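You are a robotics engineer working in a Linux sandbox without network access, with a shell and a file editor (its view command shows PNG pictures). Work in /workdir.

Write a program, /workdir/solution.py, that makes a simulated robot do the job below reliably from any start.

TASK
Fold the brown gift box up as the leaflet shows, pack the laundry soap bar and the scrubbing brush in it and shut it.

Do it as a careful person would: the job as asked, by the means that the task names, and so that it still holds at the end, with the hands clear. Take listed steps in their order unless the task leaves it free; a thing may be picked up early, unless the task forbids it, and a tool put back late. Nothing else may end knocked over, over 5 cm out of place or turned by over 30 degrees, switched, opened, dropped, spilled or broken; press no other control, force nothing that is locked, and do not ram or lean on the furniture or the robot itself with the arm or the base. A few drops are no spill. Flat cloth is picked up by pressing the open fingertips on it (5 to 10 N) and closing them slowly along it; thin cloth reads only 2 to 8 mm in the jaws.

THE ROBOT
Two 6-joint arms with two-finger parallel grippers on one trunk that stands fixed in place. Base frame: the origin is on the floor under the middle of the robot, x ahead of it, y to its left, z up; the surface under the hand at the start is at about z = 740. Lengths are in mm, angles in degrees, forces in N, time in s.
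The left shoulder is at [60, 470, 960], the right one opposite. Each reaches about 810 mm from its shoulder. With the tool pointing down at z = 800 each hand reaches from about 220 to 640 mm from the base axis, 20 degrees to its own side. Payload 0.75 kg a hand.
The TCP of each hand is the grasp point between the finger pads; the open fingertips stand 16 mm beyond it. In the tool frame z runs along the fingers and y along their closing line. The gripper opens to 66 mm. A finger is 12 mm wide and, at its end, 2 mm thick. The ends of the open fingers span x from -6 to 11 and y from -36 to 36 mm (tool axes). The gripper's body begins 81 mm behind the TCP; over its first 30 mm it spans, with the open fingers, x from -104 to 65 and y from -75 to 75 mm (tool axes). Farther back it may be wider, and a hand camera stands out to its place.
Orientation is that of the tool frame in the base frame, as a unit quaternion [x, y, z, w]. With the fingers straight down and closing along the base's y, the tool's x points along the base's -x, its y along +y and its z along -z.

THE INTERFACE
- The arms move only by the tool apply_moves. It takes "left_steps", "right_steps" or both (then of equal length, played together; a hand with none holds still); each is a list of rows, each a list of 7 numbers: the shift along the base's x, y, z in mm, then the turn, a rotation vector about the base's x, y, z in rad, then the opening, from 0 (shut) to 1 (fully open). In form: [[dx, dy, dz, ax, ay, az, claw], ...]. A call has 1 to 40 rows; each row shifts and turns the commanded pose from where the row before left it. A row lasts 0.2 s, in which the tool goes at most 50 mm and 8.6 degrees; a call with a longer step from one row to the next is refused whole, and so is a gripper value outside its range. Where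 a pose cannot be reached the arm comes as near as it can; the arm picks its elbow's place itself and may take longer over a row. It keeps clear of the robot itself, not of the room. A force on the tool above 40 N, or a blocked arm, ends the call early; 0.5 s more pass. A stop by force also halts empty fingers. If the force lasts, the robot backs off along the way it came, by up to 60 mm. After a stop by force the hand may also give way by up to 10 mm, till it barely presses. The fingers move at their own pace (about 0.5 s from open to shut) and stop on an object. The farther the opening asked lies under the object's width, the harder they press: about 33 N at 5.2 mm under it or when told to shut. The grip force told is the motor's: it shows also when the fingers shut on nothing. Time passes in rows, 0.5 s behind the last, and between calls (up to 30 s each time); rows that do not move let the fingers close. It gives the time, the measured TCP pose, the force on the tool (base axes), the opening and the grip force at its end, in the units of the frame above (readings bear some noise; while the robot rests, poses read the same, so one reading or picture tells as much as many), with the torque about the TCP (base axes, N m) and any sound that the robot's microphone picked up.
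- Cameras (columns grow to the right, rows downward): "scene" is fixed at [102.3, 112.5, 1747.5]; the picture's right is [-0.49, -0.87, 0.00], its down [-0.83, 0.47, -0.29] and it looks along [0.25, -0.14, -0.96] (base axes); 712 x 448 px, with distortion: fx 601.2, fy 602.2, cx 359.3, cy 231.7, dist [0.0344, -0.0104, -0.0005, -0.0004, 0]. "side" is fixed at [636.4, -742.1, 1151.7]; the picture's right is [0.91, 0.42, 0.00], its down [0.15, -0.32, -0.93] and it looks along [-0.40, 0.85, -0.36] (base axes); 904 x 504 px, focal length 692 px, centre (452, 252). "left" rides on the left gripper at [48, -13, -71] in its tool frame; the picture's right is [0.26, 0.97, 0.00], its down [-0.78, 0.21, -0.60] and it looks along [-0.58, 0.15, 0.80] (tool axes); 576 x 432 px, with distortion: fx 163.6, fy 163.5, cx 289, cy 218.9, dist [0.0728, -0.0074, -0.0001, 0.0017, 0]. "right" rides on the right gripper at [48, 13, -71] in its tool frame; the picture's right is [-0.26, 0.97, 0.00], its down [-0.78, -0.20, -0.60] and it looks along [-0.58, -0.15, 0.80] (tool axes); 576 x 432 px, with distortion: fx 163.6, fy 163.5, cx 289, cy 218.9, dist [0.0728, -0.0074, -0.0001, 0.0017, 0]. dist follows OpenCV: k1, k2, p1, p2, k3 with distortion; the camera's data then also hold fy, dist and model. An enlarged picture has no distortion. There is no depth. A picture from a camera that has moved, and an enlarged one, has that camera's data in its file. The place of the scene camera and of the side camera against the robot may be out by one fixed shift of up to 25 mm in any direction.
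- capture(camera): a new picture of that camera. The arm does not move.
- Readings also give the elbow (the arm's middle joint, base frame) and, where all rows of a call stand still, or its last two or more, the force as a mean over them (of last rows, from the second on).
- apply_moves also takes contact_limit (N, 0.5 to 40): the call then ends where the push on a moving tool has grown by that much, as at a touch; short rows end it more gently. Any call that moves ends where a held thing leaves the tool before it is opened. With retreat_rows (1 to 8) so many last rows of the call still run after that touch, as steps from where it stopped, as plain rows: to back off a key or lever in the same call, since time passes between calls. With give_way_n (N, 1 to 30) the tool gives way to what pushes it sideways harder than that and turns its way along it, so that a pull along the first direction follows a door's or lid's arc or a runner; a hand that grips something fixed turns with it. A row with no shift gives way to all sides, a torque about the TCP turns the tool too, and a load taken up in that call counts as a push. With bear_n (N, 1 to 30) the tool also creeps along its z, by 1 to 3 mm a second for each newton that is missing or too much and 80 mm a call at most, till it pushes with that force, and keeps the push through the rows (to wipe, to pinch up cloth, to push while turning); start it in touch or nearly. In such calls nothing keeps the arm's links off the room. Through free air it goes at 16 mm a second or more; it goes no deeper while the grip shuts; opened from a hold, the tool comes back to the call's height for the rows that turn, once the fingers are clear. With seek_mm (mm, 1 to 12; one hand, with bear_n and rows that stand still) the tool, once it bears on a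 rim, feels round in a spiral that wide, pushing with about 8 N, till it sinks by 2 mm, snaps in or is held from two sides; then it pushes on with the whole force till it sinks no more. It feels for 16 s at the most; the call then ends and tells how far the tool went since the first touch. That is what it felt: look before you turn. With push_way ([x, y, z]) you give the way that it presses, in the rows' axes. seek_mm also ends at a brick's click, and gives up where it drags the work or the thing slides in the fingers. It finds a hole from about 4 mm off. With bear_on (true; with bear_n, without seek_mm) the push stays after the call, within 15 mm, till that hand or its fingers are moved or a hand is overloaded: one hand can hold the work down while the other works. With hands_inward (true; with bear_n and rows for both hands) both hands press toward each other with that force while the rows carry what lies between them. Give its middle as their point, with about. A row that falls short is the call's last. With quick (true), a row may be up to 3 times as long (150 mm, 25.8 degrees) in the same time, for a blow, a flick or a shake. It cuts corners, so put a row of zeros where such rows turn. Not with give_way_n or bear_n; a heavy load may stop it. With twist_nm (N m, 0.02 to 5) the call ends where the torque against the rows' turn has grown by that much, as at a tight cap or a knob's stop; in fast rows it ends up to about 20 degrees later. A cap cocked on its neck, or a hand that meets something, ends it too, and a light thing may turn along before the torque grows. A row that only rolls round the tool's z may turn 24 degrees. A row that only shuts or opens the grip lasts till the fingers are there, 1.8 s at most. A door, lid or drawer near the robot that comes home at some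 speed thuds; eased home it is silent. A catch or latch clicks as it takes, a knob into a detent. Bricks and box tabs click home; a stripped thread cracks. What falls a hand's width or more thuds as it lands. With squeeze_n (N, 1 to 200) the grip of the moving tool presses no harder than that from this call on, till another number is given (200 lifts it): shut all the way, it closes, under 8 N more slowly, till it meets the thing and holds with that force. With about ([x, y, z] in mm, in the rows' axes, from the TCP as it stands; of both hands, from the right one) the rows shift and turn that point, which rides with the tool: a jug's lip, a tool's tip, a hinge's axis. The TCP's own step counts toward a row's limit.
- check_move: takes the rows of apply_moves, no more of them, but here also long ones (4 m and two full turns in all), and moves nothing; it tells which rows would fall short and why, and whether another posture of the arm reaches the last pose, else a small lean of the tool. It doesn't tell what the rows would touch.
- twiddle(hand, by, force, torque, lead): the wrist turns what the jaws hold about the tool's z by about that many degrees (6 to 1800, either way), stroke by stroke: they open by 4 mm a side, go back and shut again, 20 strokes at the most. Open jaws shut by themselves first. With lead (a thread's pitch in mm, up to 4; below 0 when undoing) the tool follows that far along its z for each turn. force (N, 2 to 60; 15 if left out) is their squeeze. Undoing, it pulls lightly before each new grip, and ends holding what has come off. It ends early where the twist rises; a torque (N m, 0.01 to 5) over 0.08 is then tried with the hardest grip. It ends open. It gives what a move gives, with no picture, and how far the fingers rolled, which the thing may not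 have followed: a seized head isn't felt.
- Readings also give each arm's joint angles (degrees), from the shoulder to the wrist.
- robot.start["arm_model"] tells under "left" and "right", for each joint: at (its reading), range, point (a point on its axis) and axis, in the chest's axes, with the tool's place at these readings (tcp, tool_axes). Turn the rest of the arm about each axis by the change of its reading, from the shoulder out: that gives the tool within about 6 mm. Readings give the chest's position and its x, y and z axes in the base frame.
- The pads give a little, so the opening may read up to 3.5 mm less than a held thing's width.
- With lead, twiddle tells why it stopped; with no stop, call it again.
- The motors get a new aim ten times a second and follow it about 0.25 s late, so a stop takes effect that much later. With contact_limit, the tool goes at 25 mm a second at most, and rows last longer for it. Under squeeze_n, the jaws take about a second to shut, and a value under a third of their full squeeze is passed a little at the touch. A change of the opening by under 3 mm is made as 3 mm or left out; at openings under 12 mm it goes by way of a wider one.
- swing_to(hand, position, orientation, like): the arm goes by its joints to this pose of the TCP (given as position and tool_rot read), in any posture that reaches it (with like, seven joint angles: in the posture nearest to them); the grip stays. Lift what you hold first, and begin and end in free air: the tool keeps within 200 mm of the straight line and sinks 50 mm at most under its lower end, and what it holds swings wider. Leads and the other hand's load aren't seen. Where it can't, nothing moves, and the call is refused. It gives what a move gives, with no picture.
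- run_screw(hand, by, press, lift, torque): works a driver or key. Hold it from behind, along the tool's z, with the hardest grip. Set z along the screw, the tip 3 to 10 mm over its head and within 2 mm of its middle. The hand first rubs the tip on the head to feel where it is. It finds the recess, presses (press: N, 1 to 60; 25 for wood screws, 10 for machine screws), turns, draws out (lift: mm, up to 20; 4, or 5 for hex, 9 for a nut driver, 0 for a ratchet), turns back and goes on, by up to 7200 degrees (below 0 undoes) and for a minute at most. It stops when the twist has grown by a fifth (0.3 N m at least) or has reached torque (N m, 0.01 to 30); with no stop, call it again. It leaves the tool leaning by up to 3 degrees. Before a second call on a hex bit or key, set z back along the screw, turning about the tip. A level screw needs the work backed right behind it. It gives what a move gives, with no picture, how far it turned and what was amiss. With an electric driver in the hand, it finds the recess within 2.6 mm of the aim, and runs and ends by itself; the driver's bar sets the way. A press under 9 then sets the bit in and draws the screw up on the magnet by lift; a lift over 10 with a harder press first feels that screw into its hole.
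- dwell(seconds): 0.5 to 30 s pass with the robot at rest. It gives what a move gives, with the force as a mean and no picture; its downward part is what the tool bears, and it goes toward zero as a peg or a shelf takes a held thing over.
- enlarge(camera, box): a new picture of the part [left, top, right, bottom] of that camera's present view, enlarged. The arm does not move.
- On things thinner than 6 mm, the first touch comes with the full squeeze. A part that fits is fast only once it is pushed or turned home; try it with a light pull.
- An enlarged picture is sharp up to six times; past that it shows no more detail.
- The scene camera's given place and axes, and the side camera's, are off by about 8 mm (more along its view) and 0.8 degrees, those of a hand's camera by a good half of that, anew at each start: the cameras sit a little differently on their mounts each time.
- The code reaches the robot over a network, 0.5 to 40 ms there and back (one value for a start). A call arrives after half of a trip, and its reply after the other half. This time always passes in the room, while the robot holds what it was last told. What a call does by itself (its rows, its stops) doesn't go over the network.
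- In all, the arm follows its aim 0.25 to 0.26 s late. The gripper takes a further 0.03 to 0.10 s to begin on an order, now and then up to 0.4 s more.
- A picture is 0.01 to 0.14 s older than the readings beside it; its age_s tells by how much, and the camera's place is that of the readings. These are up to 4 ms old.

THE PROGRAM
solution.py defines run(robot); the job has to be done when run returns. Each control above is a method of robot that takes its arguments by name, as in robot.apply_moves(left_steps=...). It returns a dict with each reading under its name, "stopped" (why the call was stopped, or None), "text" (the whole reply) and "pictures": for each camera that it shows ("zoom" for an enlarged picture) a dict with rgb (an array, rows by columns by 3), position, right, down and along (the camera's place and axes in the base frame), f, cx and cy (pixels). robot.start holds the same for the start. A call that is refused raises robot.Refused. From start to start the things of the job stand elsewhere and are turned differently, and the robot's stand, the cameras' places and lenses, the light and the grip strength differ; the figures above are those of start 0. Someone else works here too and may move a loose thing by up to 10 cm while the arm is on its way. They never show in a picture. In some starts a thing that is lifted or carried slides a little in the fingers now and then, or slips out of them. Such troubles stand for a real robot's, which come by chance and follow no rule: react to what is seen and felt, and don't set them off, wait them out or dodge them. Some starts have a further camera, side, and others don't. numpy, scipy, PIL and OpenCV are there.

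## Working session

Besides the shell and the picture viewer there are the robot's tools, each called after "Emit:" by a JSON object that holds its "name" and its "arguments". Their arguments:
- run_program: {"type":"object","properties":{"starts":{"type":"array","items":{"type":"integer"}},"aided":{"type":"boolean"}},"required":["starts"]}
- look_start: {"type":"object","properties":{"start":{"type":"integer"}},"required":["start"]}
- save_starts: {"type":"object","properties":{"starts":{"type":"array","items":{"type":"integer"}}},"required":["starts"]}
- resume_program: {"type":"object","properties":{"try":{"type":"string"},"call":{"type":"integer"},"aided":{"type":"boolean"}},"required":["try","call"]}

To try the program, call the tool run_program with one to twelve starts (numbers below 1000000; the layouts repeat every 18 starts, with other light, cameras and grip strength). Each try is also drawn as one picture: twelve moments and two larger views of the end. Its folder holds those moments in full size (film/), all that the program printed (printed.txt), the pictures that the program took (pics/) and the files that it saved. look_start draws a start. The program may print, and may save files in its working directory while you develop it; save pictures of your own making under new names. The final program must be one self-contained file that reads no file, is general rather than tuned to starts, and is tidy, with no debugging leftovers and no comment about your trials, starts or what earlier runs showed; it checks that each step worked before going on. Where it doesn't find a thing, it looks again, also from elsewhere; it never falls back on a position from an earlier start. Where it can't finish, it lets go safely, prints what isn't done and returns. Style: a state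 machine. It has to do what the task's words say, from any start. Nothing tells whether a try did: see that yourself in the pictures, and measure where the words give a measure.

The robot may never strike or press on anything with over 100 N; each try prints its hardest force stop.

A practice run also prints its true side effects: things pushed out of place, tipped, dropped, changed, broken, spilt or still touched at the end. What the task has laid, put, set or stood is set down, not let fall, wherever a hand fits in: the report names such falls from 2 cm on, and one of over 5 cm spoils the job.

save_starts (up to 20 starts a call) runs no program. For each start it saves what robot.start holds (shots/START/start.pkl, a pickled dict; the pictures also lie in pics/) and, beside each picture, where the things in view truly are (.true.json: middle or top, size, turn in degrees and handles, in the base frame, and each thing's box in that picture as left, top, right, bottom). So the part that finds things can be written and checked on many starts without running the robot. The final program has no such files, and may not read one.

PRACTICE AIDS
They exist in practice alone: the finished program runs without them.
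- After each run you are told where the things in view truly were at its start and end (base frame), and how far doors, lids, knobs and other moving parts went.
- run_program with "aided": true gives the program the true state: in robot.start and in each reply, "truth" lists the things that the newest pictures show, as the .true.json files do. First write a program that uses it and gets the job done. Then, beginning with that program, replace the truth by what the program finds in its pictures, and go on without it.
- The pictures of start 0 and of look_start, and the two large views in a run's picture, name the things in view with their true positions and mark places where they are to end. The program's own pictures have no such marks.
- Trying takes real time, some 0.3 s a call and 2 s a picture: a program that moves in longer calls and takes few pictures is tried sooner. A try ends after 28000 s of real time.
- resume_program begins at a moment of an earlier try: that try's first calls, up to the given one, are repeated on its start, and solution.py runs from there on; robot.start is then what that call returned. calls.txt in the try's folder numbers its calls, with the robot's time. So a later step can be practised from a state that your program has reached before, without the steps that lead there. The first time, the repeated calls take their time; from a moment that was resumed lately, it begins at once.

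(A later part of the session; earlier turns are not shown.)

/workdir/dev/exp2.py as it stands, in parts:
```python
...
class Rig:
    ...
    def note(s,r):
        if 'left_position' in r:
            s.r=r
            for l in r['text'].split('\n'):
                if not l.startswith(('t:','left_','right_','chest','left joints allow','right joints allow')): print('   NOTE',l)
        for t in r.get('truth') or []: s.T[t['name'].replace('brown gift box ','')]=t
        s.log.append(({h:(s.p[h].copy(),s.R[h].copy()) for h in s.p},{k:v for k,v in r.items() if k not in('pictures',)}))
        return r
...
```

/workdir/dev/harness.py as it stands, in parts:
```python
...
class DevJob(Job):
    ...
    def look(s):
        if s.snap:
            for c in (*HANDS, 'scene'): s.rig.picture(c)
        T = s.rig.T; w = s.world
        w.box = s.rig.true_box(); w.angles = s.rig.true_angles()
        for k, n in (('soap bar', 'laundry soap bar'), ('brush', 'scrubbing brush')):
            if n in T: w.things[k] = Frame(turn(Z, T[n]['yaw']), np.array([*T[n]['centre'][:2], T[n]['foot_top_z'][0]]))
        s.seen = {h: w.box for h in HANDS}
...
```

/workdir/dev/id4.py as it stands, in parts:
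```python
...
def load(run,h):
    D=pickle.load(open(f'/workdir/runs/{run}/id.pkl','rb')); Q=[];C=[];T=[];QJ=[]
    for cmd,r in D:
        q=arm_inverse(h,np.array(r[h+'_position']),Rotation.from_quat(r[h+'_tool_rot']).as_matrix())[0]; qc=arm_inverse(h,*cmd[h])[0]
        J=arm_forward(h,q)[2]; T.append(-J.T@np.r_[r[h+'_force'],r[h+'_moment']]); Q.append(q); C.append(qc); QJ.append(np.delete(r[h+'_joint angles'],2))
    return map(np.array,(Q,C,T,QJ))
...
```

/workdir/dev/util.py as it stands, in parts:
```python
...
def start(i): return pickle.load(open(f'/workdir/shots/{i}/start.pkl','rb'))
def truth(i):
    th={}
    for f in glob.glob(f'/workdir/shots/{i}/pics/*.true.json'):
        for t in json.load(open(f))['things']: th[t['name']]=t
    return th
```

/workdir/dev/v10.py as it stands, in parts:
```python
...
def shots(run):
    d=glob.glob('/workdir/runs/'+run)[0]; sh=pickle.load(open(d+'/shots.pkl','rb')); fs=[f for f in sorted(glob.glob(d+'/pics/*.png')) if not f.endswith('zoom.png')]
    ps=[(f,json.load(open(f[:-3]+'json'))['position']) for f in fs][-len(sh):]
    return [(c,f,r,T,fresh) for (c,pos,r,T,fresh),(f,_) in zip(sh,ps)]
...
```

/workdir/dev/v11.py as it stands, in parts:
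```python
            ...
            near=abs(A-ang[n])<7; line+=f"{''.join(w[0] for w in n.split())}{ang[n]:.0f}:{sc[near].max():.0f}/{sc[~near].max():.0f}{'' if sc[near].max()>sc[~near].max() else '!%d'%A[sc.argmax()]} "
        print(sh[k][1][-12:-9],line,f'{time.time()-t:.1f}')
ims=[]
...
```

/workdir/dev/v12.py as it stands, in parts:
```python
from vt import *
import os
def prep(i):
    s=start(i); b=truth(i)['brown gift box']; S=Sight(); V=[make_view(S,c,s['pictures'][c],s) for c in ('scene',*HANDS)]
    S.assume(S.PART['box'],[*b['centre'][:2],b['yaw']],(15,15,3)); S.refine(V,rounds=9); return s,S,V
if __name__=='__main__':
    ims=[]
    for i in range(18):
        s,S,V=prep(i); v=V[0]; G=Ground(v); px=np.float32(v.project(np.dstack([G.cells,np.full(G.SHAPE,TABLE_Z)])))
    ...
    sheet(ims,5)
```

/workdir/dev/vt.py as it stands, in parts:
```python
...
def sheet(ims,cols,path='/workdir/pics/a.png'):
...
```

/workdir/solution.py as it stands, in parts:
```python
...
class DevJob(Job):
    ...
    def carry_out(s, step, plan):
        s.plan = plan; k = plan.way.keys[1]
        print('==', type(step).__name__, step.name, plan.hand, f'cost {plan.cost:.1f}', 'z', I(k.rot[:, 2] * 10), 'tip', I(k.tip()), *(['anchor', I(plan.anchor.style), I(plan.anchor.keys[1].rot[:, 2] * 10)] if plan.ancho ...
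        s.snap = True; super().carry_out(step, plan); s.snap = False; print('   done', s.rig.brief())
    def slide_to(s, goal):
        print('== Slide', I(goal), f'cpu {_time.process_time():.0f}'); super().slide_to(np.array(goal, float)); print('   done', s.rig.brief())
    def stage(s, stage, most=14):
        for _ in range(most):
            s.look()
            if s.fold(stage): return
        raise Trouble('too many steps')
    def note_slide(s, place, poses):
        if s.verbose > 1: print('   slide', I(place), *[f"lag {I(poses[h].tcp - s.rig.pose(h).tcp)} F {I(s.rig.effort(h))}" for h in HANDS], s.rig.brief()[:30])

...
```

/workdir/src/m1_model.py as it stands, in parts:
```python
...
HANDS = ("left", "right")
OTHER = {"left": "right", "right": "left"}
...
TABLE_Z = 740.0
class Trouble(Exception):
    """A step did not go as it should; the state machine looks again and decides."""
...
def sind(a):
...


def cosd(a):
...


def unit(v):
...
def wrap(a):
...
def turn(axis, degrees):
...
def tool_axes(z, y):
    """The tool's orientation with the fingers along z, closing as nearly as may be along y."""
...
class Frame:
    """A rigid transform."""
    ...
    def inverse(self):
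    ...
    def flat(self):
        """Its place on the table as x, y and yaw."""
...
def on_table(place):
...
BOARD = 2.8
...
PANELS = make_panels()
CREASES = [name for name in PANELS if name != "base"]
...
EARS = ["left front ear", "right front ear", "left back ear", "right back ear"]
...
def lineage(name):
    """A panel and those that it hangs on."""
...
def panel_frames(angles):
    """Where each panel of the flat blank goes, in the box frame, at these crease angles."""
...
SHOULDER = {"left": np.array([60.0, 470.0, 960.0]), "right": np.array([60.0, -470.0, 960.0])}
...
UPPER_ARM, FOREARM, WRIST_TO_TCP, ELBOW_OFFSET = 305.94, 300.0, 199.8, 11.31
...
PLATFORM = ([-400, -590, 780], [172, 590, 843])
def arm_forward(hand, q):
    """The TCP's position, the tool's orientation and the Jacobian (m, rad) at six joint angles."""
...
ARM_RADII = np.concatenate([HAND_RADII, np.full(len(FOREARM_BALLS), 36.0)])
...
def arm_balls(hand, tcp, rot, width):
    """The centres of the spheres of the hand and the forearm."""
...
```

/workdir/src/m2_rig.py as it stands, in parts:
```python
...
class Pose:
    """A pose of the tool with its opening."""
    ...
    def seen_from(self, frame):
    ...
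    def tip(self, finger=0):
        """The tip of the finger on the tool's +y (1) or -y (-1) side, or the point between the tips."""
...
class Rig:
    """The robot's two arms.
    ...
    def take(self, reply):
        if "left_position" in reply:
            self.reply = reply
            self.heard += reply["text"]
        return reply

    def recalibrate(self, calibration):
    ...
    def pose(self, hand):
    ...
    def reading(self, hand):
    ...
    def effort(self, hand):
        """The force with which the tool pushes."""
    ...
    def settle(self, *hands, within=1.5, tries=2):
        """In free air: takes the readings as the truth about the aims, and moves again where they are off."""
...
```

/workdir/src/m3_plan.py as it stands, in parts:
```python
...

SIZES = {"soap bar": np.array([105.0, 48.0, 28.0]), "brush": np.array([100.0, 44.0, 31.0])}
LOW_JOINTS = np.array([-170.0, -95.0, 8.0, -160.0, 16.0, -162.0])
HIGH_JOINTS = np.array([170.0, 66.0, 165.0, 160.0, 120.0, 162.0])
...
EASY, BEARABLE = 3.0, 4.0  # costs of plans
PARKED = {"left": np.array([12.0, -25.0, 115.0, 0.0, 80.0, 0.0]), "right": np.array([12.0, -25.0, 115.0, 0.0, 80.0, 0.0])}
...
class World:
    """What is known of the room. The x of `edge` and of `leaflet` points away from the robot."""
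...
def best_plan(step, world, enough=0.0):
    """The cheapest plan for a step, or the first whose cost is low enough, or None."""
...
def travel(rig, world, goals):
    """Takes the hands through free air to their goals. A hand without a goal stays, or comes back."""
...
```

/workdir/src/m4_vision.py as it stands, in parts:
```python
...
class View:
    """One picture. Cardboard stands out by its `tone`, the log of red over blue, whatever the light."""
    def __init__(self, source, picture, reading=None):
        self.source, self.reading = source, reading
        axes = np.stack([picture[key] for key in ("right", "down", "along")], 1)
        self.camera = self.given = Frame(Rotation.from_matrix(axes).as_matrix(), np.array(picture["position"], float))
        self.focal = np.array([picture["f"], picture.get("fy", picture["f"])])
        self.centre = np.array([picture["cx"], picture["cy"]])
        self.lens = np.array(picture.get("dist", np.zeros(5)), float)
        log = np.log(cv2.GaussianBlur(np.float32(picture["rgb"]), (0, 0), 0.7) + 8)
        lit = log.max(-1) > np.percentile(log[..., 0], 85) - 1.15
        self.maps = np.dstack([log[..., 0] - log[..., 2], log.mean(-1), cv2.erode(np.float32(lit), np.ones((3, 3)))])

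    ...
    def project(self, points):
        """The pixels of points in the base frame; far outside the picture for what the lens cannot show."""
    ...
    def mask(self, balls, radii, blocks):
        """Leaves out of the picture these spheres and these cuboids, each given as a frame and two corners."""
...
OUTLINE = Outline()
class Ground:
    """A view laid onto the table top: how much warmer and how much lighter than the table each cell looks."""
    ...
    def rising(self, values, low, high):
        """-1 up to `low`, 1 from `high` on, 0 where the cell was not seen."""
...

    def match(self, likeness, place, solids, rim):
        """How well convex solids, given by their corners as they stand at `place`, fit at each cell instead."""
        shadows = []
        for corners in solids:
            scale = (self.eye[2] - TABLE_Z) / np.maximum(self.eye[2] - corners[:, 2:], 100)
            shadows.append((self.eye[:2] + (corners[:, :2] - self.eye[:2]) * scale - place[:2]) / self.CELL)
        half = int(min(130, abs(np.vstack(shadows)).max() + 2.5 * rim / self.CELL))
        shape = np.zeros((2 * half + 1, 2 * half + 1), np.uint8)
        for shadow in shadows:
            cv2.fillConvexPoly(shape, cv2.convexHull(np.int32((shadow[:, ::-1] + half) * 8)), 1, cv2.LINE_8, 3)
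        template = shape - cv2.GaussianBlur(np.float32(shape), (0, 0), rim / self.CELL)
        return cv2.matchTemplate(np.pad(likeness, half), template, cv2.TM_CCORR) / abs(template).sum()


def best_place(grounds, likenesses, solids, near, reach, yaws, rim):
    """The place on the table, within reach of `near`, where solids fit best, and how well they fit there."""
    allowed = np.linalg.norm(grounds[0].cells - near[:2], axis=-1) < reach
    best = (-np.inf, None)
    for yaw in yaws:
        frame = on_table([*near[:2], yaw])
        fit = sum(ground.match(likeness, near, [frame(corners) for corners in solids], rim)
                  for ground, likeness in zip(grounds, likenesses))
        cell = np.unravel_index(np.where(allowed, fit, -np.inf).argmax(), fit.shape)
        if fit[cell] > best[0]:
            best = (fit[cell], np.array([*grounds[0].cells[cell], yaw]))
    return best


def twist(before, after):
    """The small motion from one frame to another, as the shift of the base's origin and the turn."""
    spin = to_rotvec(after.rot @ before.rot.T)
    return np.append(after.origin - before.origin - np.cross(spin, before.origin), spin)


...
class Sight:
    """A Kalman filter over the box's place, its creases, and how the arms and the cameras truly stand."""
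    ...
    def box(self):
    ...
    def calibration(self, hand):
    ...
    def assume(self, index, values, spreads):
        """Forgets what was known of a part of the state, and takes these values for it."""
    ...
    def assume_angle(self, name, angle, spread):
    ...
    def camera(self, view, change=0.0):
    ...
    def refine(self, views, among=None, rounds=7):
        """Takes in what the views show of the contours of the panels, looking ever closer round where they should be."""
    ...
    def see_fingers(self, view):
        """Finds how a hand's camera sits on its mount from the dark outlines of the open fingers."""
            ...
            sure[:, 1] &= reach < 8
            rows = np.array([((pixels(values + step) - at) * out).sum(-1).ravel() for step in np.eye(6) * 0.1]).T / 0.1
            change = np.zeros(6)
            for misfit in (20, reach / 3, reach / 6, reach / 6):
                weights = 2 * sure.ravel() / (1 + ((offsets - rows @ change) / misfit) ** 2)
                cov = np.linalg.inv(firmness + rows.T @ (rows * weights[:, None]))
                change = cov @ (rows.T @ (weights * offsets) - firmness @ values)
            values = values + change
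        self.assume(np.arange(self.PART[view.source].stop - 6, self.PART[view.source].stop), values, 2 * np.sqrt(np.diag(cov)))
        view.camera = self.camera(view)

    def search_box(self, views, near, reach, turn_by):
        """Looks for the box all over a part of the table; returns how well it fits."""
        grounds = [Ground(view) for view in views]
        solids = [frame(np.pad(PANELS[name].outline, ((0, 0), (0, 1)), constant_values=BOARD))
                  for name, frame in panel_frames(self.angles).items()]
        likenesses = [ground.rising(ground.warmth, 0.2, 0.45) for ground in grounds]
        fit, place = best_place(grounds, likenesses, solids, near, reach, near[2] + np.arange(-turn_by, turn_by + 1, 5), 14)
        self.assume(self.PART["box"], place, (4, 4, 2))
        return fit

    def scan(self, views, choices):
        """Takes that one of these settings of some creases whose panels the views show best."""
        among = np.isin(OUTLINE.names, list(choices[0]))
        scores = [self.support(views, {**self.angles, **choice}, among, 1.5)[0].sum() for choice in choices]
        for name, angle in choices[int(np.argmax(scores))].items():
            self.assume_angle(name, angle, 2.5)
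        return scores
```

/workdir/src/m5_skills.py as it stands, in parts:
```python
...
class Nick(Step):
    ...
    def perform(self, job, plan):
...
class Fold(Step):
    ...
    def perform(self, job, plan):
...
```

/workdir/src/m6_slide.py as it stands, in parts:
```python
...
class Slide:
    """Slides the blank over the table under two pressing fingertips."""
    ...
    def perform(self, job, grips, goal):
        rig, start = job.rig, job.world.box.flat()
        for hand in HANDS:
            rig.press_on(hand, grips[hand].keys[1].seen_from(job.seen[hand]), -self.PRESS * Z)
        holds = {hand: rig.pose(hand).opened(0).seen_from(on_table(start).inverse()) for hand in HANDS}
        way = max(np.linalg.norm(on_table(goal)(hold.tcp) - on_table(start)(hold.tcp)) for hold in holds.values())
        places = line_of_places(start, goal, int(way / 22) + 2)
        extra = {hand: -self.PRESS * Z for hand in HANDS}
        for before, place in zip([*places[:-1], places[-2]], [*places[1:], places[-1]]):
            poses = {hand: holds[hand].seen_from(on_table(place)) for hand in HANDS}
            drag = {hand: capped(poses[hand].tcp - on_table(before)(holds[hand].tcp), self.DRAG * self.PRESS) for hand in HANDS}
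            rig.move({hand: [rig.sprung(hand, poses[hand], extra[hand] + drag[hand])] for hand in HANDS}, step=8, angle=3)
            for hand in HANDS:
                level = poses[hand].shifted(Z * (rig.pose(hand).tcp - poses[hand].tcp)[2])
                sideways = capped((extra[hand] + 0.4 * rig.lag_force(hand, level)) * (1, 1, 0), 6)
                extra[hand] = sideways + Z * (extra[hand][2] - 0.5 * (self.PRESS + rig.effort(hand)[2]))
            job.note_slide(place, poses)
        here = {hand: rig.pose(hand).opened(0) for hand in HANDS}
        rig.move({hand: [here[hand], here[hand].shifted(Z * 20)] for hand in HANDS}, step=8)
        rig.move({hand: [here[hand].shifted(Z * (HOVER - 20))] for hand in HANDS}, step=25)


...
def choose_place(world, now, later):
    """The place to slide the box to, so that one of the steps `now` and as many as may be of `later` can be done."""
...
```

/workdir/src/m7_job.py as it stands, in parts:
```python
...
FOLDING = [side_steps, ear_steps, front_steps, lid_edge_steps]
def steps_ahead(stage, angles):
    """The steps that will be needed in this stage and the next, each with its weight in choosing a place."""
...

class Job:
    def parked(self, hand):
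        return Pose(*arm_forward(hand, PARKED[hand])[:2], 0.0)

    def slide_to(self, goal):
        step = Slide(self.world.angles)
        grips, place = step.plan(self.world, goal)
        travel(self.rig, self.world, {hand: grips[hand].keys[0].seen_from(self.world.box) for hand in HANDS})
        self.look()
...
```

```bash
cd /workdir; python3 - <<'E'
p='src/m4_vision.py'; s=open(p).read()
s=s.replace('''        self.assume(np.arange(self.PART[view.source].stop - 6, self.PART[view.source].stop), values, 2 * np.sqrt(np.diag(cov)))
''','''        mount = slice(self.PART[view.source].stop - 6, self.PART[view.source].stop)
        self.assume(mount, values, 0)
        self.cov[mount, mount] = 1.5 * cov
''')
a=s.index('    def match(self, likeness'); b=s.index('def best_place')
s=s[:a]+'''    def cover(self, solids, shape, corner):
        """Which cells of a map with that corner are hidden by convex solids, given by their corners."""
        covered = np.zeros(shape, np.uint8)
        for corners in solids:
            scale = (self.eye[2] - TABLE_Z) / np.maximum(self.eye[2] - corners[:, 2:], 100)
            shadow = (self.eye[:2] + (corners[:, :2] - self.eye[:2]) * scale - corner) / self.CELL
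            cv2.fillConvexPoly(covered, cv2.convexHull(np.int32(shadow[:, ::-1] * 8)), 1, cv2.LINE_8, 3)
        return covered

    def leave_out(self, solids, margin=8):
        grown = np.ones((2 * int(margin / self.CELL) + 1,) * 2)
        self.known &= cv2.dilate(self.cover(solids, self.SHAPE, self.CORNER), grown) == 0

    def match(self, likeness, place, solids, rim):
        """How well solids that stand at `place` would fit at each cell instead."""
        extent = abs(np.vstack(solids) - (*place[:2], TABLE_Z)).max(0)
        half = int(min(130, (extent[:2].max() + extent[2] + 2.5 * rim) / self.CELL))
        shape = self.cover(solids, (2 * half + 1, 2 * half + 1), place[:2] - half * self.CELL)
        template = shape - cv2.GaussianBlur(np.float32(shape), (0, 0), rim / self.CELL)
        return cv2.matchTemplate(np.pad(likeness, half), template, cv2.TM_CCORR) / (abs(template).sum() + 1e-6)


'''+s[b:]
s=s.replace('''        solids = [frame(np.pad(PANELS[name].outline, ((0, 0), (0, 1)), constant_values=BOARD))
                  for name, frame in panel_frames(self.angles).items()]
''','')
s=s.replace("likenesses, solids, near, reach, near[2]","likenesses, slabs(self.angles), near, reach, near[2]")
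s=s.replace('''def twist(before''','''def slabs(angles):
    """The corners of each panel, in the box frame."""
    return [frame(np.pad(PANELS[name].outline, ((0, 0), (0, 1)), constant_values=BOARD))
            for name, frame in panel_frames(angles).items()]


def block(name):
    """The corners of a loose thing, from the middle of its foot."""
    return np.array(list(itertools.product((-0.5, 0.5), (-0.5, 0.5), (0, 1)))) * SIZES[name]


def find_edge(grounds, near):
    """The table's edge next to the robot: the line that cuts off the most floor and hardly any table."""
    cells = grounds[0].cells
    floor = sum(np.interp(ground.warmth, (0.07, 0.17), (-3, 1)) * ground.known for ground in grounds)
    floor = np.clip(floor + 0.15 * (cells[..., 0] < 200), -3, 1) * (np.linalg.norm(cells - near[:2], axis=-1) < 480)
    best = (-np.inf, None)
    for yaw in range(-64, 65, 2):
        depth = np.clip(cells @ (cosd(yaw), sind(yaw)) / Ground.CELL, 0, None).astype(int)
        gains = np.cumsum(np.bincount(depth.ravel(), floor.ravel()))
        if gains.max() > best[0]:
            best = (gains.max(), on_table([*(turn(Z, yaw)[:2, 0] * Ground.CELL * (gains.argmax() + 1)), yaw]))
    return best[1]


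def find_leaflet(grounds, edge, near):
    """The foot of the leaflet, a light board that leans back, and how well it fits."""
    likenesses = [ground.rising(cv2.morphologyEx(ground.lightness, cv2.MORPH_CLOSE, np.ones((7, 7))), 0.12, 0.32)
                  for ground in grounds]
    place = np.array([*(near[:2] + edge.rot[:2, 0] * 300), edge.flat()[2]])
    for reach, turns in ((260, range(-30, 31, 6)), (50, range(-6, 7, 2))):
        fit, place = best_place(grounds, likenesses, [LEAFLET], place, reach, place[2] + np.array(turns), 25)
    return fit, on_table(place)


def find_thing(name, grounds, near, reach):
    """Where the blue and white soap bar or the wooden brush lies, and how well it fits."""
    if name == "brush":
        likenesses = [ground.rising(np.maximum(ground.warmth, -ground.lightness - 0.4), 0.25, 0.5) for ground in grounds]
    else:
        likenesses = [ground.rising(np.maximum(-ground.warmth, ground.lightness - abs(ground.warmth)), 0.15, 0.4)
                      for ground in grounds]
    place = np.array([*near[:2], 0.0])
    for reach, turns in ((reach, range(0, 180, 12)), (30, range(-12, 13, 3))):
        fit, place = best_place(grounds, likenesses, [block(name)], place, reach, place[2] + np.array(turns), 9)
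    return fit, on_table(place)


def twist(before''')
open(p,'w').write(s)
p='src/m3_plan.py'; s=open(p).read()
s=s.replace('''LOW_JOINTS =''','''LEAFLET = np.array([(x, y, z) for x, z in ((0, 0), (90, 285)) for y in (-215, 215)], float)
LOW_JOINTS =''',1)
open(p,'w').write(s)
E
cd dev; cat > v14.py <<'E'
from v12 import *
ims=[]
for i in range(36):
    s,S,V=prep(i); T=truth(i); t=time.time(); G=[Ground(v) for v in V]; near=S.box.flat()
    for g in G: g.leave_out([S.box(c) for c in slabs(S.angles)])
    E=find_edge(G,near); f,L=find_leaflet(G,E,near); line=f'{i} E{E.flat().round()} L{f:.2f}{L.flat().round()}'
    for g in G: g.leave_out([L(LEAFLET)],16); g.known&=(g.cells-E.origin[:2])@E.rot[:2,0]>0
    F={}
    for n,tn in (('soap bar','laundry soap bar'),('brush','scrubbing brush')):
        f,F[n]=find_thing(n,G,near,560); d=F[n].flat()-(*T[tn]['centre'][:2],T[tn]['yaw']); d[2]=wrap(2*d[2])/2; line+=f' {f:.2f}{d.round().astype(int)}'
    print(line,f'{time.time()-t:.1f}')
    if i<18:
        v=V[0]; g=G[0]; px=np.float32(v.project(np.dstack([g.cells,np.full(g.SHAPE,TABLE_Z)])))
        im=cv2.remap(s['pictures']['scene']['rgb'],px,None,cv2.INTER_LINEAR); im=np.where(g.known[...,None],im,im//2+im//6)
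        c=lambda p:tuple(np.int32(((p[:2]-g.CORNER)/4)[::-1]))
        cv2.line(im,c(E(Y*600)),c(E(-Y*600)),(255,0,0)); cv2.line(im,c(L(Y*215)),c(L(-Y*215)),(0,0,255))
        im=im[::-1,::-1].copy(); cv2.putText(im,str(i),(3,15),0,.5,(255,0,0)); ims.append(im)
sheet(ims,5)
E
timeout 560 python3 v14.py
```

```text
0 E[176.   0.   0.] L0.67[636.  96.  -4.] 1.62[-3 -5  2] 1.15[ 0 -5  3] 0.3
1 E[129. 125.  44.] L0.64[504. 416.  38.] 1.33[ 2 -1  1] 1.00[ 1 -1  1] 0.3
2 E[127. 122.  44.] L0.53[528. 436.  48.] 0.64[-28  15   4] 0.74[4 3 5] 0.3
3 E[228.   0.   0.] L0.60[648. 204.   6.] 0.51[-4  1  0] 0.74[-1  1  2] 0.3
4 E[332.   0.   0.] L0.51[752. 208.  -6.] 1.08[ 2 -3  1] 0.64[ 2 -4 -2] 0.3
5 E[140.   0.   0.] L0.61[676. 140.   0.] 1.38[ 4  2 -1] 1.27[10  0 -1] 0.3
6 E[188.   0.   0.] L0.52[632.  88.  -6.] 1.15[4 0 0] 1.52[ 6  0 -2] 0.3
7 E[280.  10.   2.] L0.48[784. 132.   0.] 1.62[9 1 2] 1.04[15  1  1] 0.3
8 E[152.  11.   4.] L0.54[652. -48.  -2.] 1.37[-5 -4  0] 1.26[ 1 -2 -3] 0.3
9 E[135. 131.  44.] L0.54[600. 280.  30.] 0.86[9 0 0] 0.63[8 2 4] 0.3
10 E[180.   0.   0.] L0.57[640. 100.  -2.] 0.99[ 0  2 -1] 1.30[ 3 -3  1] 0.3
11 E[184.   0.   0.] L0.57[644. 100.  -8.] 1.37[-5 -5  2] 1.22[ -1 -10   0] 0.3
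12 E[236.   0.   0.] L0.62[716. 128.  -2.] 1.29[3 3 0] 1.14[ 6  0 -2] 0.3
13 E[293. 118.  22.] L0.70[520. 344.  42.] 1.20[-4 -5  0] 0.70[-3 -2  4] 0.3
14 E[296.  85.  16.] L0.20[516. 352.  44.] 0.55[ 5 -4 -1] 0.62[ 2 -9  0] 0.3
15 E[232.   0.   0.] L0.53[692. -12.  12.] 0.69[-1  6  3] 1.51[-4  1 -2] 0.3
16 E[224.   0.   0.] L0.55[668. 104.  -4.] 1.82[-5  2  0] 1.09[-4 -1  2] 0.3
17 E[144. 121.  40.] L0.50[444. 504.  52.] 0.75[ 4 -1  1] 0.25[-76 285  62] 0.3
18 E[176.   0.   0.] L0.64[632.  96.  -4.] 1.45[-3 -5  2] 1.65[-4 -5  3] 0.3
19 E[285. 127.  24.] L0.56[508. 420.  38.] 0.78[-2 -1  1] 0.65[1 0 1] 0.3
20 E[129. 125.  44.] L0.50[520. 432.  48.] 0.64[-4 -6  1] 1.17[ 0 -5  5] 0.3
21 E[212.   7.   2.] L0.57[704. 204.   6.] 0.55[-4 -3  0] 0.92[-1 -3 -1] 0.3
22 E[332.   0.   0.] L0.51[752. 212.  -6.] 1.22[10 -3  1] 0.43[-226  180  -56] 0.3
23 E[188.   0.   0.] L0.64[676. 144.  -2.] 1.73[4 6 2] 1.48[6 4 5] 0.3
24 E[192.   0.   0.] L0.69[632.  88.   0.] 1.55[ 8 -4  0] 1.46[10 -4  1] 0.3
25 E[284.   0.   0.] L0.47[788. 128.  -2.] 1.23[ 5  1 -4] 0.53[-213  125  -80] 0.3
26 E[184.   0.   0.] L0.66[656. -36.  -4.] 1.40[-1  1 -3] 1.33[ 5  2 -3] 0.3
27 E[132. 128.  44.] L0.60[596. 280.  30.] 0.95[5 0 0] 0.64[4 2 4] 0.3
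28 E[180.   0.   0.] L0.56[640. 100.  -4.] 0.73[ 0  2 -4] 1.25[ 4 -3  1] 0.3
29 E[160.   0.   0.] L0.74[652. 112.  -8.] 0.49[3 3 2] 0.66[-1  2  0] 0.3
30 E[232.   0.   0.] L0.52[720. 116.   2.] 1.21[ 3 -1  0] 0.57[-2 -4 -2] 0.3
31 E[292. 130.  24.] L0.45[520. 356.  40.] 1.23[12  3  3] 1.12[5 2 1] 0.3
32 E[135. 131.  44.] L0.72[396. 484.  44.] 1.09[1 4 2] 1.24[6 3 0] 0.3
33 E[232.   0.   0.] L0.58[692. -16.  12.] 1.25[-1  2  0] 1.27[ 0 -3  1] 0.3
34 E[228.   0.   0.] L0.47[668. 100.  -2.] 1.60[7 6 0] 0.72[ 4  7 -4] 0.3
35 E[144. 121.  40.] L0.50[440. 496.  48.] 1.35[ 8 -9  1] 0.80[12 -7 -1] 0.3
```

View /workdir/pics/a.png

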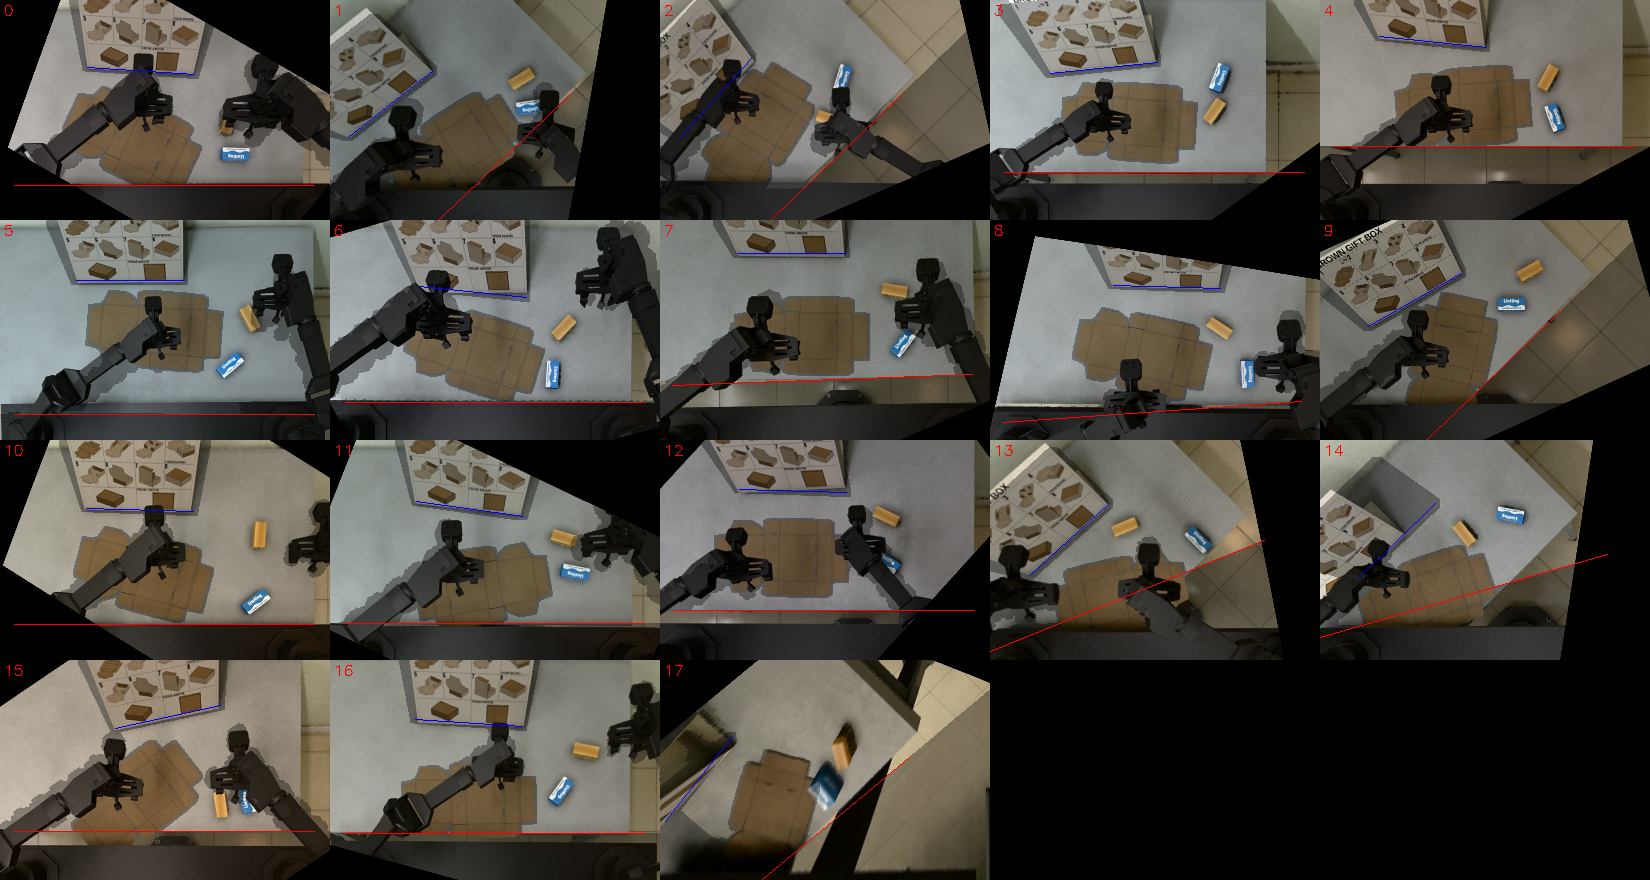

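```bash
cd /workdir; python3 - <<'E'
p='src/m4_vision.py'; s=open(p).read()
a=s.index('def find_edge'); b=s.index('def find_leaflet')
s=s[:a]+'''def find_edge(grounds, near):
    """The table's edge next to the robot: a line with floor on this side of it and table on the other."""
    cells = grounds[0].cells
    floor = sum(np.interp(ground.warmth, (0.07, 0.17), (-1, 1)) * ground.known for ground in grounds)
    floor = np.clip(floor + 0.15 * (cells[..., 0] < 200), -1, 1) * (np.linalg.norm(cells - near[:2], axis=-1) < 480)
    best = (-np.inf, None)
    for yaw in range(-64, 65, 2):
        depth = np.clip(cells @ (cosd(yaw), sind(yaw)) / Ground.CELL + 20, 0, None).astype(int)
        both, table = (np.cumsum(np.bincount(depth.ravel(), part.ravel())) for part in (floor, np.minimum(floor, 0)))
        lines = np.arange(40, 20 + near[:2] @ (cosd(yaw), sind(yaw)) / Ground.CELL, dtype=int)
        gains = 2 * both[lines] - both[lines - 15] - both[lines + 6] + table[lines]
        if len(lines) and gains.max() > best[0]:
            best = (gains.max(), on_table([*(turn(Z, yaw)[:2, 0] * Ground.CELL * (lines[gains.argmax()] - 19)), yaw]))
    return best[1]


'''+s[b:]
a=s.index('    def scan(self')
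s=s[:a]+'''    def agreement(self, views, among=None):
        """From -1 to 1, how well the views show the box as it is taken to be."""
        support, weight = self.support(views, self.angles, among).sum(1)
        return support / (weight + 4)

    def try_refine(self, views, among=None):
        """Refines, but goes back to what was known before if the views do not agree with the outcome."""
        before = self.state.copy(), self.cov.copy()
        self.refine(views, among)
        if self.agreement(views, among) > 0.35:
            return True
        self.state, self.cov = before
        for view in views:
            view.camera = self.camera(view)
        return False

    def scan(self, views, names, choices):
        """Takes that one of these settings of some creases whose panels the views show best; in doubt, the present one."""
        among, angles = np.isin(OUTLINE.names, names), self.angles
        choices = np.vstack([[angles[name] for name in names], choices])
        scores = np.array([self.support(views, {**angles, **dict(zip(names, choice))}, among, 1.5)[0].sum() for choice in choices])
        best = np.argmax(scores - np.minimum(abs(choices - choices[0]).sum(1) / 12, 1.5))
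        for name, angle in zip(names, choices[best]):
            self.assume_angle(name, angle, 3.0)

    def track(self, views, doubtful):
        """Finds the box in new views, and the angles of the creases named and of any others that do not fit."""
        firm = np.array([not set(lineage(name)) & set(doubtful) for name in PANELS])
        place = self.state[:3].copy()
        self.assume(self.PART["box"], place, (5, 5, 2.5))
        for reach, turn_by in ((40, 15), (170, 45), (500, 180), (None, None)):
            if self.try_refine(views, firm):
                break
            if reach is None:
                self.assume(self.PART["box"], place, (5, 5, 2.5))
                raise Trouble("the box is not to be seen")
            self.search_box(views, place, reach, turn_by)
        for name in CREASES:
            support, weight = self.support(views, self.angles, np.array(OUTLINE.names) == name, 1.5).sum(1)
            if name == "wall top" or not (name in doubtful or support < 0.2 * weight - 0.5):
                continue
            if name == "inner wall":
                bends = [(share * total, total - share * total) for total in range(0, 181, 5) for share in (0.1, 0.3, 0.5)]
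                self.scan(views, ["wall top", name], bends)
            else:
                self.scan(views, [name], np.arange(-48 if name in EARS else 0, 121, 3)[:, None])
        if not self.try_refine(views):
            raise Trouble("the box does not look as it should")
'''
s=s.replace('''        fit, place = best_place(grounds, likenesses, slabs(self.angles), near, reach, near[2] + np.arange(-turn_by, turn_by + 1, 5), 14)
        self.assume(self.PART["box"], place, (4, 4, 2))
        return fit
''','''        yaws = near[2] + np.arange(-turn_by, turn_by + 1, 5)
        self.assume(self.PART["box"], best_place(grounds, likenesses, slabs(self.angles), near, reach, yaws, 14)[1], (8, 8, 2.5))
''').replace('"""Looks for the box all over a part of the table; returns how well it fits."""','"""Looks for the box all over a part of the table."""')
open(p,'w').write(s)

p='src/m7_job.py'; s=open(p).read()
a=s.index('class Job:')
s=s[:a]+'''def lookout(hand, target, distance):
    """A pose in which the hand's camera has a point on the table well in view, from the side of its own shoulder."""
    heading = (target - SHOULDER[hand]) * (1, 1, 0)
    lean = np.degrees(np.arcsin(np.clip((np.linalg.norm(heading) - 215) / (distance + WRIST_TO_TCP), 0.1, 0.72)))
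    ahead = unit(heading) * sind(lean) - Z * cosd(lean)
    tcp = target - ahead * distance
    tcp -= unit(heading) * max(0, np.linalg.norm((tcp - ahead * WRIST_TO_TCP - SHOULDER[hand])[:2]) - 500)
    return Pose(tcp, tool_axes(ahead, np.cross(Z, heading)), 0.0)


class Job:
    def __init__(self, robot):
        self.rig, self.sight = Rig(robot), Sight()
        self.world = None

    def view(self, source, picture=None):
        rig = self.rig
        view = View(source, picture or rig.picture(source), rig.reading(source) if source in HANDS else None)
        view.camera = self.sight.camera(view)
        balls = [arm_balls(hand, *vars(rig.pose(hand)).values()) for hand in HANDS]
        view.mask(np.vstack(balls), np.tile(ARM_RADII, 2), [(Frame(np.eye(3), np.zeros(3)), *map(np.array, PLATFORM))])
        return view

    def close_up(self):
        """An enlarged view of the box from the scene camera."""
        size = np.array(self.scene.maps.shape[1::-1])
        pixels = self.scene.project(self.world.box(np.vstack(slabs(self.world.angles))))
        half = max(np.ptp(pixels, axis=0) / size * 0.5 + 0.07)
        if half > 0.42:
            return self.view("scene")
        middle = np.clip((pixels.min(0) + pixels.max(0)) / 2, half * size, (1 - half) * size)
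        return self.view("scene", self.rig.enlarged("scene", [*(middle - half * size), *(middle + half * size)]))

    def adopt(self):
        """Takes over what the sight has made of the last views."""
        self.world = replace(self.world, box=self.sight.box, angles=self.sight.angles)
        for hand in HANDS:
            self.rig.recalibrate(self.sight.calibration(hand))

    def see_room(self, views, anew):
        """Finds the loose things and, `anew`, the table's edge and the leaflet."""
        world, grounds = self.world, [Ground(view) for view in views]
        near = world.box.flat()
        for ground in grounds:
            ground.leave_out([world.box(corners) for corners in slabs(world.angles)])
        if anew:
            world.edge = find_edge(grounds, near)
            world.leaflet = find_leaflet(grounds, world.edge, near)[1]
        for ground in grounds:
            ground.leave_out([world.leaflet(LEAFLET)], 16)
            ground.known &= (ground.cells - world.edge.origin[:2]) @ world.edge.rot[:2, 0] > 0
        for name in SIZES:
            fit, frame = find_thing(name, grounds, near, 600)
            if fit > 0.6:
                world.things[name] = frame

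    def first_look(self):
        views = [self.view(source, self.rig.robot.start["pictures"][source]) for source in ("scene", *HANDS)]
        for view in views[1:]:
            self.sight.see_fingers(view)
        self.sight.search_box(views, np.array([400.0, 0.0, 0.0]), 450, 180)
        self.sight.refine(views, rounds=9)
        self.scene, self.world = views[0], World(self.sight.box, None, None, {}, self.sight.angles)
        self.adopt()
        self.see_room(views, anew=True)
        self.survey(wide=True)

    def survey(self, doubtful=(), wide=False):
        """Draws both hands back, and looks at the box with their cameras and the scene camera."""
        world = self.world
        corners = [corners for name, corners in zip(PANELS, slabs(world.angles)) if name in doubtful or not doubtful]
        target = world.box(np.vstack(corners).mean(0) * (0.7, 0.7, 0))
        travel(self.rig, world, {hand: lookout(hand, target, 420 if wide else 300) for hand in HANDS})
        views = [self.view("scene") if wide else self.close_up(), *map(self.view, HANDS)]
        self.sight.track(views, doubtful)
        self.adopt()
        self.see_room(views, wide)

    def glance(self, hands):
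        """Makes sure from close by that the box is where it was, and learns how the hands stand to it."""
        if not self.sight.try_refine([self.view(hand) for hand in hands]):
            raise Trouble("the box is not where it was")
        self.adopt()

    def expect(self, angles):
        for name, angle in angles.items():
            self.sight.assume_angle(name, angle, 6.0)
        self.adopt()

    def parked(self, hand):
        return Pose(*arm_forward(hand, PARKED[hand])[:2], 0.0)

    def slide_to(self, goal):
        step = Slide(self.world.angles)
        grips, place = step.plan(self.world, goal)
        travel(self.rig, self.world, {hand: grips[hand].keys[0].seen_from(self.world.box) for hand in HANDS})
        self.glance(HANDS)
        step.perform(self, grips, place)
        self.sight.assume(Sight.PART["box"], place, (8, 8, 4))
        self.adopt()
        self.survey()

    def carry_out(self, step, plan):
        goals = {plan.hand: plan.way.keys[0].seen_from(self.world.box)}
        if plan.anchor:
            goals[OTHER[plan.hand]] = plan.anchor.keys[0].seen_from(self.world.box)
        travel(self.rig, self.world, {OTHER[plan.hand]: self.parked(OTHER[plan.hand]), **goals})
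        self.rig.settle(*goals, within=3, tries=1)
        self.glance(goals)
        step.perform(self, plan)
        self.expect(step.result)
        self.survey(step.result)

    def fold(self, stage):
        """Does one step of a stage, or slides the box to where one can be done. True once the stage is complete."""
        steps = stage(self.world.angles)
        plans = [(plan, step) for step in steps if (plan := best_plan(step, self.world)) and plan.cost < BEARABLE]
        if plans:
            plan, step = min(plans, key=lambda pair: pair[0].cost)
            self.carry_out(step, plan)
        elif steps:
            self.slide_to(choose_place(self.world, steps, steps_ahead(stage, self.world.angles)))
        return not steps
'''
open(p,'w').write(s)
p='src/m2_rig.py'; s=open(p).read()
s+='''
    def enlarged(self, camera, box):
        return self.take(self.robot.enlarge(camera=camera, box=[int(side) for side in box]))["pictures"]["zoom"]
'''
open(p,'w').write(s)
import re
for p in ('src/m5_skills.py','src/m6_slide.py'):
    s=open(p).read(); s=re.sub(r'job\.seen\[[a-z.]+\]','job.world.box',s); open(p,'w').write(s)
E
cat > dev/harness.py <<'E'


# ================= dev harness (real sight, truth only for printing) =================
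import pickle, base64, time as _time
np.set_printoptions(precision=1, suppress=True, linewidth=200)
I = lambda v: ','.join(f'{x:.0f}' for x in v)
SHORT = {k: ''.join(w[0] for w in k.split()) for k in CREASES}
SAVED = None

class DevRig(Rig):
    def __init__(s, robot):
        s.T = {}; s.fresh = set(); s.shots = []; s.log = []; s.aim = {}; s.calls = -1
        super().__init__(robot); s.take(robot.start)
    def take(s, r):
        for t in r.get('truth') or []: s.T[t['name'].replace('brown gift box ', '')] = t
        if r.get('truth'): s.fresh = {t['name'].replace('brown gift box ', '') for t in r['truth']}
        s.calls += 1
        if 'left_position' in r:
            for l in r['text'].split('\n'):
                if not l.startswith(('t:', 'left_', 'right_', 'chest', 'left joints allow', 'right joints allow')): print('   NOTE', l[:200])
        s.log.append(({h: (p.tcp, p.rot) for h, p in s.aim.items()}, {k: v for k, v in r.items() if k != 'pictures'}))
        return super().take(r)
    def true_box(s):
        b = s.T['brown gift box']; return on_table([*b['centre'][:2], b['yaw']])
    def true_angles(s): return {k: s.T[k]['now'] if k in s.T else 0.0 for k in CREASES}
    told = {}
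    def brief(s, changes=False):
        if not s.T: return f"t={s.reply['t']:.0f} #{s.calls}"
        b = s.T['brown gift box']; old, s.told = s.told, s.true_angles()
        return f"t={s.reply['t']:.0f} #{s.calls} ({b['centre'][0]:.0f},{b['centre'][1]:.0f},{b['yaw']:.0f}{'^%d' % b['tilt'] if b['tilt'] else ''}) " + ' '.join(f"{SHORT[k]}={v:.{int(abs(v) < 9)}f}{'' if k in s.fresh else '?'}" for k, v in s.true_angles().items() if (abs(v - old.get(k, 0)) if changes else abs(v)) > 0.6)
    def zoom(s, c, X, half):
        p = s.cams[c]
        d = np.asarray(X, float) - p['position']; z = d @ p['along']
        u = p['cx'] + p['f'] * (d @ p['right']) / z; v = p['cy'] + p['f'] * (d @ p['down']) / z
        H, W = p['rgb'].shape[:2]; a = half * p['f'] / z; b = a * H / W
        u = np.clip(u, a, W - a); v = np.clip(v, b, H - b)
        s.enlarged(c, [max(0, u - a), max(0, v - b), min(W, u + a), min(H, v + b)])

class DevJob(Job):
    verbose = False; plan = None
    def __init__(s, robot):
        super().__init__(robot); s.rig = DevRig(robot); s.marks = {}; s.shots = []; s.pending = []
        s.rig.cams = dict(robot.start.get('pictures', {}))
        if SAVED:
            d = pickle.loads(base64.b64decode(SAVED)); P = lambda t: Pose(*t); F = lambda t: Frame(*t)
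            s.sight.state, s.sight.cov = d['sight']; r = s.rig; r.calls = d['calls']; r.lead = d['lead']
            r.calibration = {h: s.sight.calibration(h) for h in HANDS}
            r.aim = {h: P(d['aim'][h]) for h in HANDS}; r.sent = {h: P(d['sent'][h]) for h in HANDS}
            s.world = World(s.sight.box, F(d['edge']), F(d['leaflet']), {k: F(v) for k, v in d['things'].items()}, s.sight.angles)
            r.cams = {c: {**p, 'rgb': np.zeros(p['rgb'], np.uint8)} for c, p in d['cams'].items()}
            s.scene = View('scene', r.cams['scene']); s.scene.camera = s.sight.camera(s.scene); vars(s).update(d.get('more', {}))
    def state(s):
        r, w, U = s.rig, s.world, lambda o: tuple(vars(o).values())
        return dict(sight=(s.sight.state.copy(), s.sight.cov.copy()), calls=r.calls, lead=dict(r.lead), aim={h: U(r.aim[h]) for h in HANDS}, sent={h: U(r.sent[h]) for h in HANDS},
                    edge=U(w.edge), leaflet=U(w.leaflet), things={k: U(v) for k, v in w.things.items()}, cams={c: {**p, 'rgb': p['rgb'].shape} for c, p in r.cams.items() if c not in HANDS},
                    more={k: pickle.loads(pickle.dumps(getattr(s, k))) for k in ('packed', 'bent') if hasattr(s, k)})
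    def mark(s): s.marks[s.rig.calls] = s.state()
    def view(s, source, picture=None):
        picture = picture or s.rig.picture(source)
        ok, png = cv2.imencode('.png', picture['rgb'])
        s.pending.append((source, {**picture, 'rgb': png}, {k: v for k, v in s.rig.reply.items() if k not in ('pictures', 'truth', 'text')}))
        s.before = (s.sight.state.copy(), s.sight.cov.copy())
        return super().view(source, picture)
    def seen(s, tag, doubtful=()):
        s.shots.append(dict(tag=tag, views=s.pending, before=s.before, after=s.sight.state.copy(), doubtful=list(doubtful), truth=dict(s.rig.T), calls=s.rig.calls)); s.pending = []
        if not s.rig.T: return ' '.join([I(s.sight.state[:3]), *[f'{SHORT[k]}={v:.0f}' for k, v in s.sight.angles.items() if abs(v) > 2]])
        d = s.sight.state[:3] - s.rig.true_box().flat(); d[2] = wrap(d[2]); T = s.rig.true_angles()
        return f'err {I(d)} ' + ' '.join(f'{SHORT[k]}{v - T[k]:+.0f}' for k, v in s.sight.angles.items() if abs(v - T[k]) > 2.5)
    def survey(s, doubtful=(), **k):
        try: super().survey(doubtful, **k)
        finally: print('   done', s.rig.brief(not s.verbose), '|', s.seen('survey', doubtful)); s.mark()
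    def glance(s, hands):
        try: super().glance(hands)
        finally:
            e = s.seen('glance')
            if s.verbose: print('   glance', e)
    def note(s, tag):
        if not s.verbose: return
        rig, h = s.rig, s.plan.hand; inv = s.world.box.inverse()
        print("  ", tag, "tip", I(inv(rig.pose(h).tip(getattr(s.plan.way.style, 'finger', 0)))), 'F', I(inv.rot @ rig.effort(h)), 'A', I(inv.rot @ rig.effort(OTHER[h])), rig.brief(True))
    def carry_out(s, step, plan):
        s.plan = plan; k = plan.way.keys[1]
        print('==', type(step).__name__, step.name, plan.hand, f'cost {plan.cost:.1f}', *(['z', I(k.rot[:, 2] * 10), 'tip', I(k.tip()), *(['anchor', I(plan.anchor.style), I(plan.anchor.keys[1].rot[:, 2] * 10)] if plan.anchor else [])] if s.verbose else []))
        super().carry_out(step, plan)
    def slide_to(s, goal):
        print('== Slide', I(goal), f'cpu {_time.process_time():.0f}'); super().slide_to(np.array(goal, float))
    def stage(s, stage, most=14):
        for _ in range(most):
            if s.fold(stage): return
        raise Trouble('too many steps')
    def note_slide(s, place, poses):
        if s.verbose > 1: print('   slide', I(place), *[f"lag {I(poses[h].tcp - s.rig.pose(h).tcp)} F {I(s.rig.effort(h))}" for h in HANDS], s.rig.brief()[:30])
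    def room(s):
        w = s.world; print('   edge', I(w.edge.flat()), 'leaflet', I(w.leaflet.flat()), *[f'{k} {I(v.flat())}' for k, v in w.things.items()])

def run(robot):
    job = DevJob(robot)
    try: main(job)
    except Exception:
        import traceback; print(traceback.format_exc()[-900:])
    finally:
        print('END', job.rig.brief()); print(' ' * 2600)
        for n, o in (('log', job.rig.log), ('shots', job.shots), ('marks', job.marks)): pickle.dump(o, open(n + '.pkl', 'wb'))
E
cat > dev/resume.py <<'E'
# usage: resume.py RUN CALL -> dev/saved.py (put it after harness.py in the build)
import sys,glob,pickle,base64
m=pickle.load(open(glob.glob('/workdir/runs/'+sys.argv[1]+'*')[-1]+'/marks.pkl','rb'))
if len(sys.argv)<3: print(list(m)); sys.exit()
open('/workdir/dev/saved.py','w').write('\nSAVED = %r\n'%base64.b64encode(pickle.dumps(m[int(sys.argv[2])])))
E
cat > dev/t1.py <<'E'

def main(job):
    job.first_look(); job.room()
    for stage in FOLDING[:2]:
        job.stage(stage, 9)
    while job.world.angles['front wall'] < 25:
        job.fold(front_steps)
E
cd dev; sed -i 's/if i<18:/if 0:/; s/^sheet.*//' v14.py; timeout 560 python3 v14.py | cut -d' ' -f1-5 | sed 's/L0.*//' | tr '\n' ' '; cd ..; dev/build.sh dev/harness.py dev/t1.py; cat dev/dry.py
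```

```text
0 E[180.   0. 1 E[102. 113.  48.] 2 E[127. 122.  44.] 3 E[228.   0. 4 E[332.   0. 5 E[144.   0. 6 E[192.   0. 7 E[284.  10.  8 E[184.   0. 9 E[122. 127.  46.] 10 E[184.   0. 11 E[184.   0. 12 E[236.   0. 13 E[242.  34.  14 E[129. 125.  44.] 15 E[232.   0. 16 E[228.   0. 17 E[119. 124.  46.] 18 E[180.   0. 19 E[132. 128.  44.] 20 E[129. 125.  44.] 21 E[228.   0. 22 E[336.   0. 23 E[192.   0. 24 E[196.   0. 25 E[288.   0. 26 E[188.   0. 27 E[119. 124.  46.] 28 E[184.   0. 29 E[160.   0. 30 E[232.   0. 31 E[223.  23.  32 E[138. 133.  44.] 33 E[232.   0. 34 E[236.   0. 35 E[132. 128.  44.] import sys,time; sys.path.insert(0,'/workdir')
from solution import *
def dry(place,edge,leaflet,things,stages=FOLDING,quiet=False):
    w=World(on_table(place),on_table(edge),on_table(leaflet),things,{k:0.0 for k in CREASES}); out=[]
    for stage in stages:
        for n in range(14):
            steps=stage(w.angles)
            if not steps: break
            plans=[(p,s) for s in steps if (p:=best_plan(s,w)) and p.cost<BEARABLE]
            if plans:
                p,s=min(plans,key=lambda x:x[0].cost); w.angles={**w.angles,**s.result}; out.append(f"{type(s).__name__[0]}{''.join(x[0] for x in s.name.split())}:{p.hand[0]}{p.cost:.1f}")
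            else:
                t=time.time()
                try:
                    goal=choose_place(w,steps,steps_ahead(stage,w.angles)); g,to=Slide(w.angles).plan(w,goal)
                except Trouble as e: print(' '.join(out),'FAIL',e); return
                w.box=on_table(to); out.append(f"\n  [{I(goal)}{'' if np.allclose(to[:2],goal[:2]) else ' got '+I(to)} {time.time()-t:.0f}s]")
    print(' '.join(out))
if __name__=='__main__':
    th={'soap bar':on_table((357,-330,12)),'brush':on_table((336,-225,8))}
    dry((398,58,38),(206,0,0),(674,-12,12),th)
```

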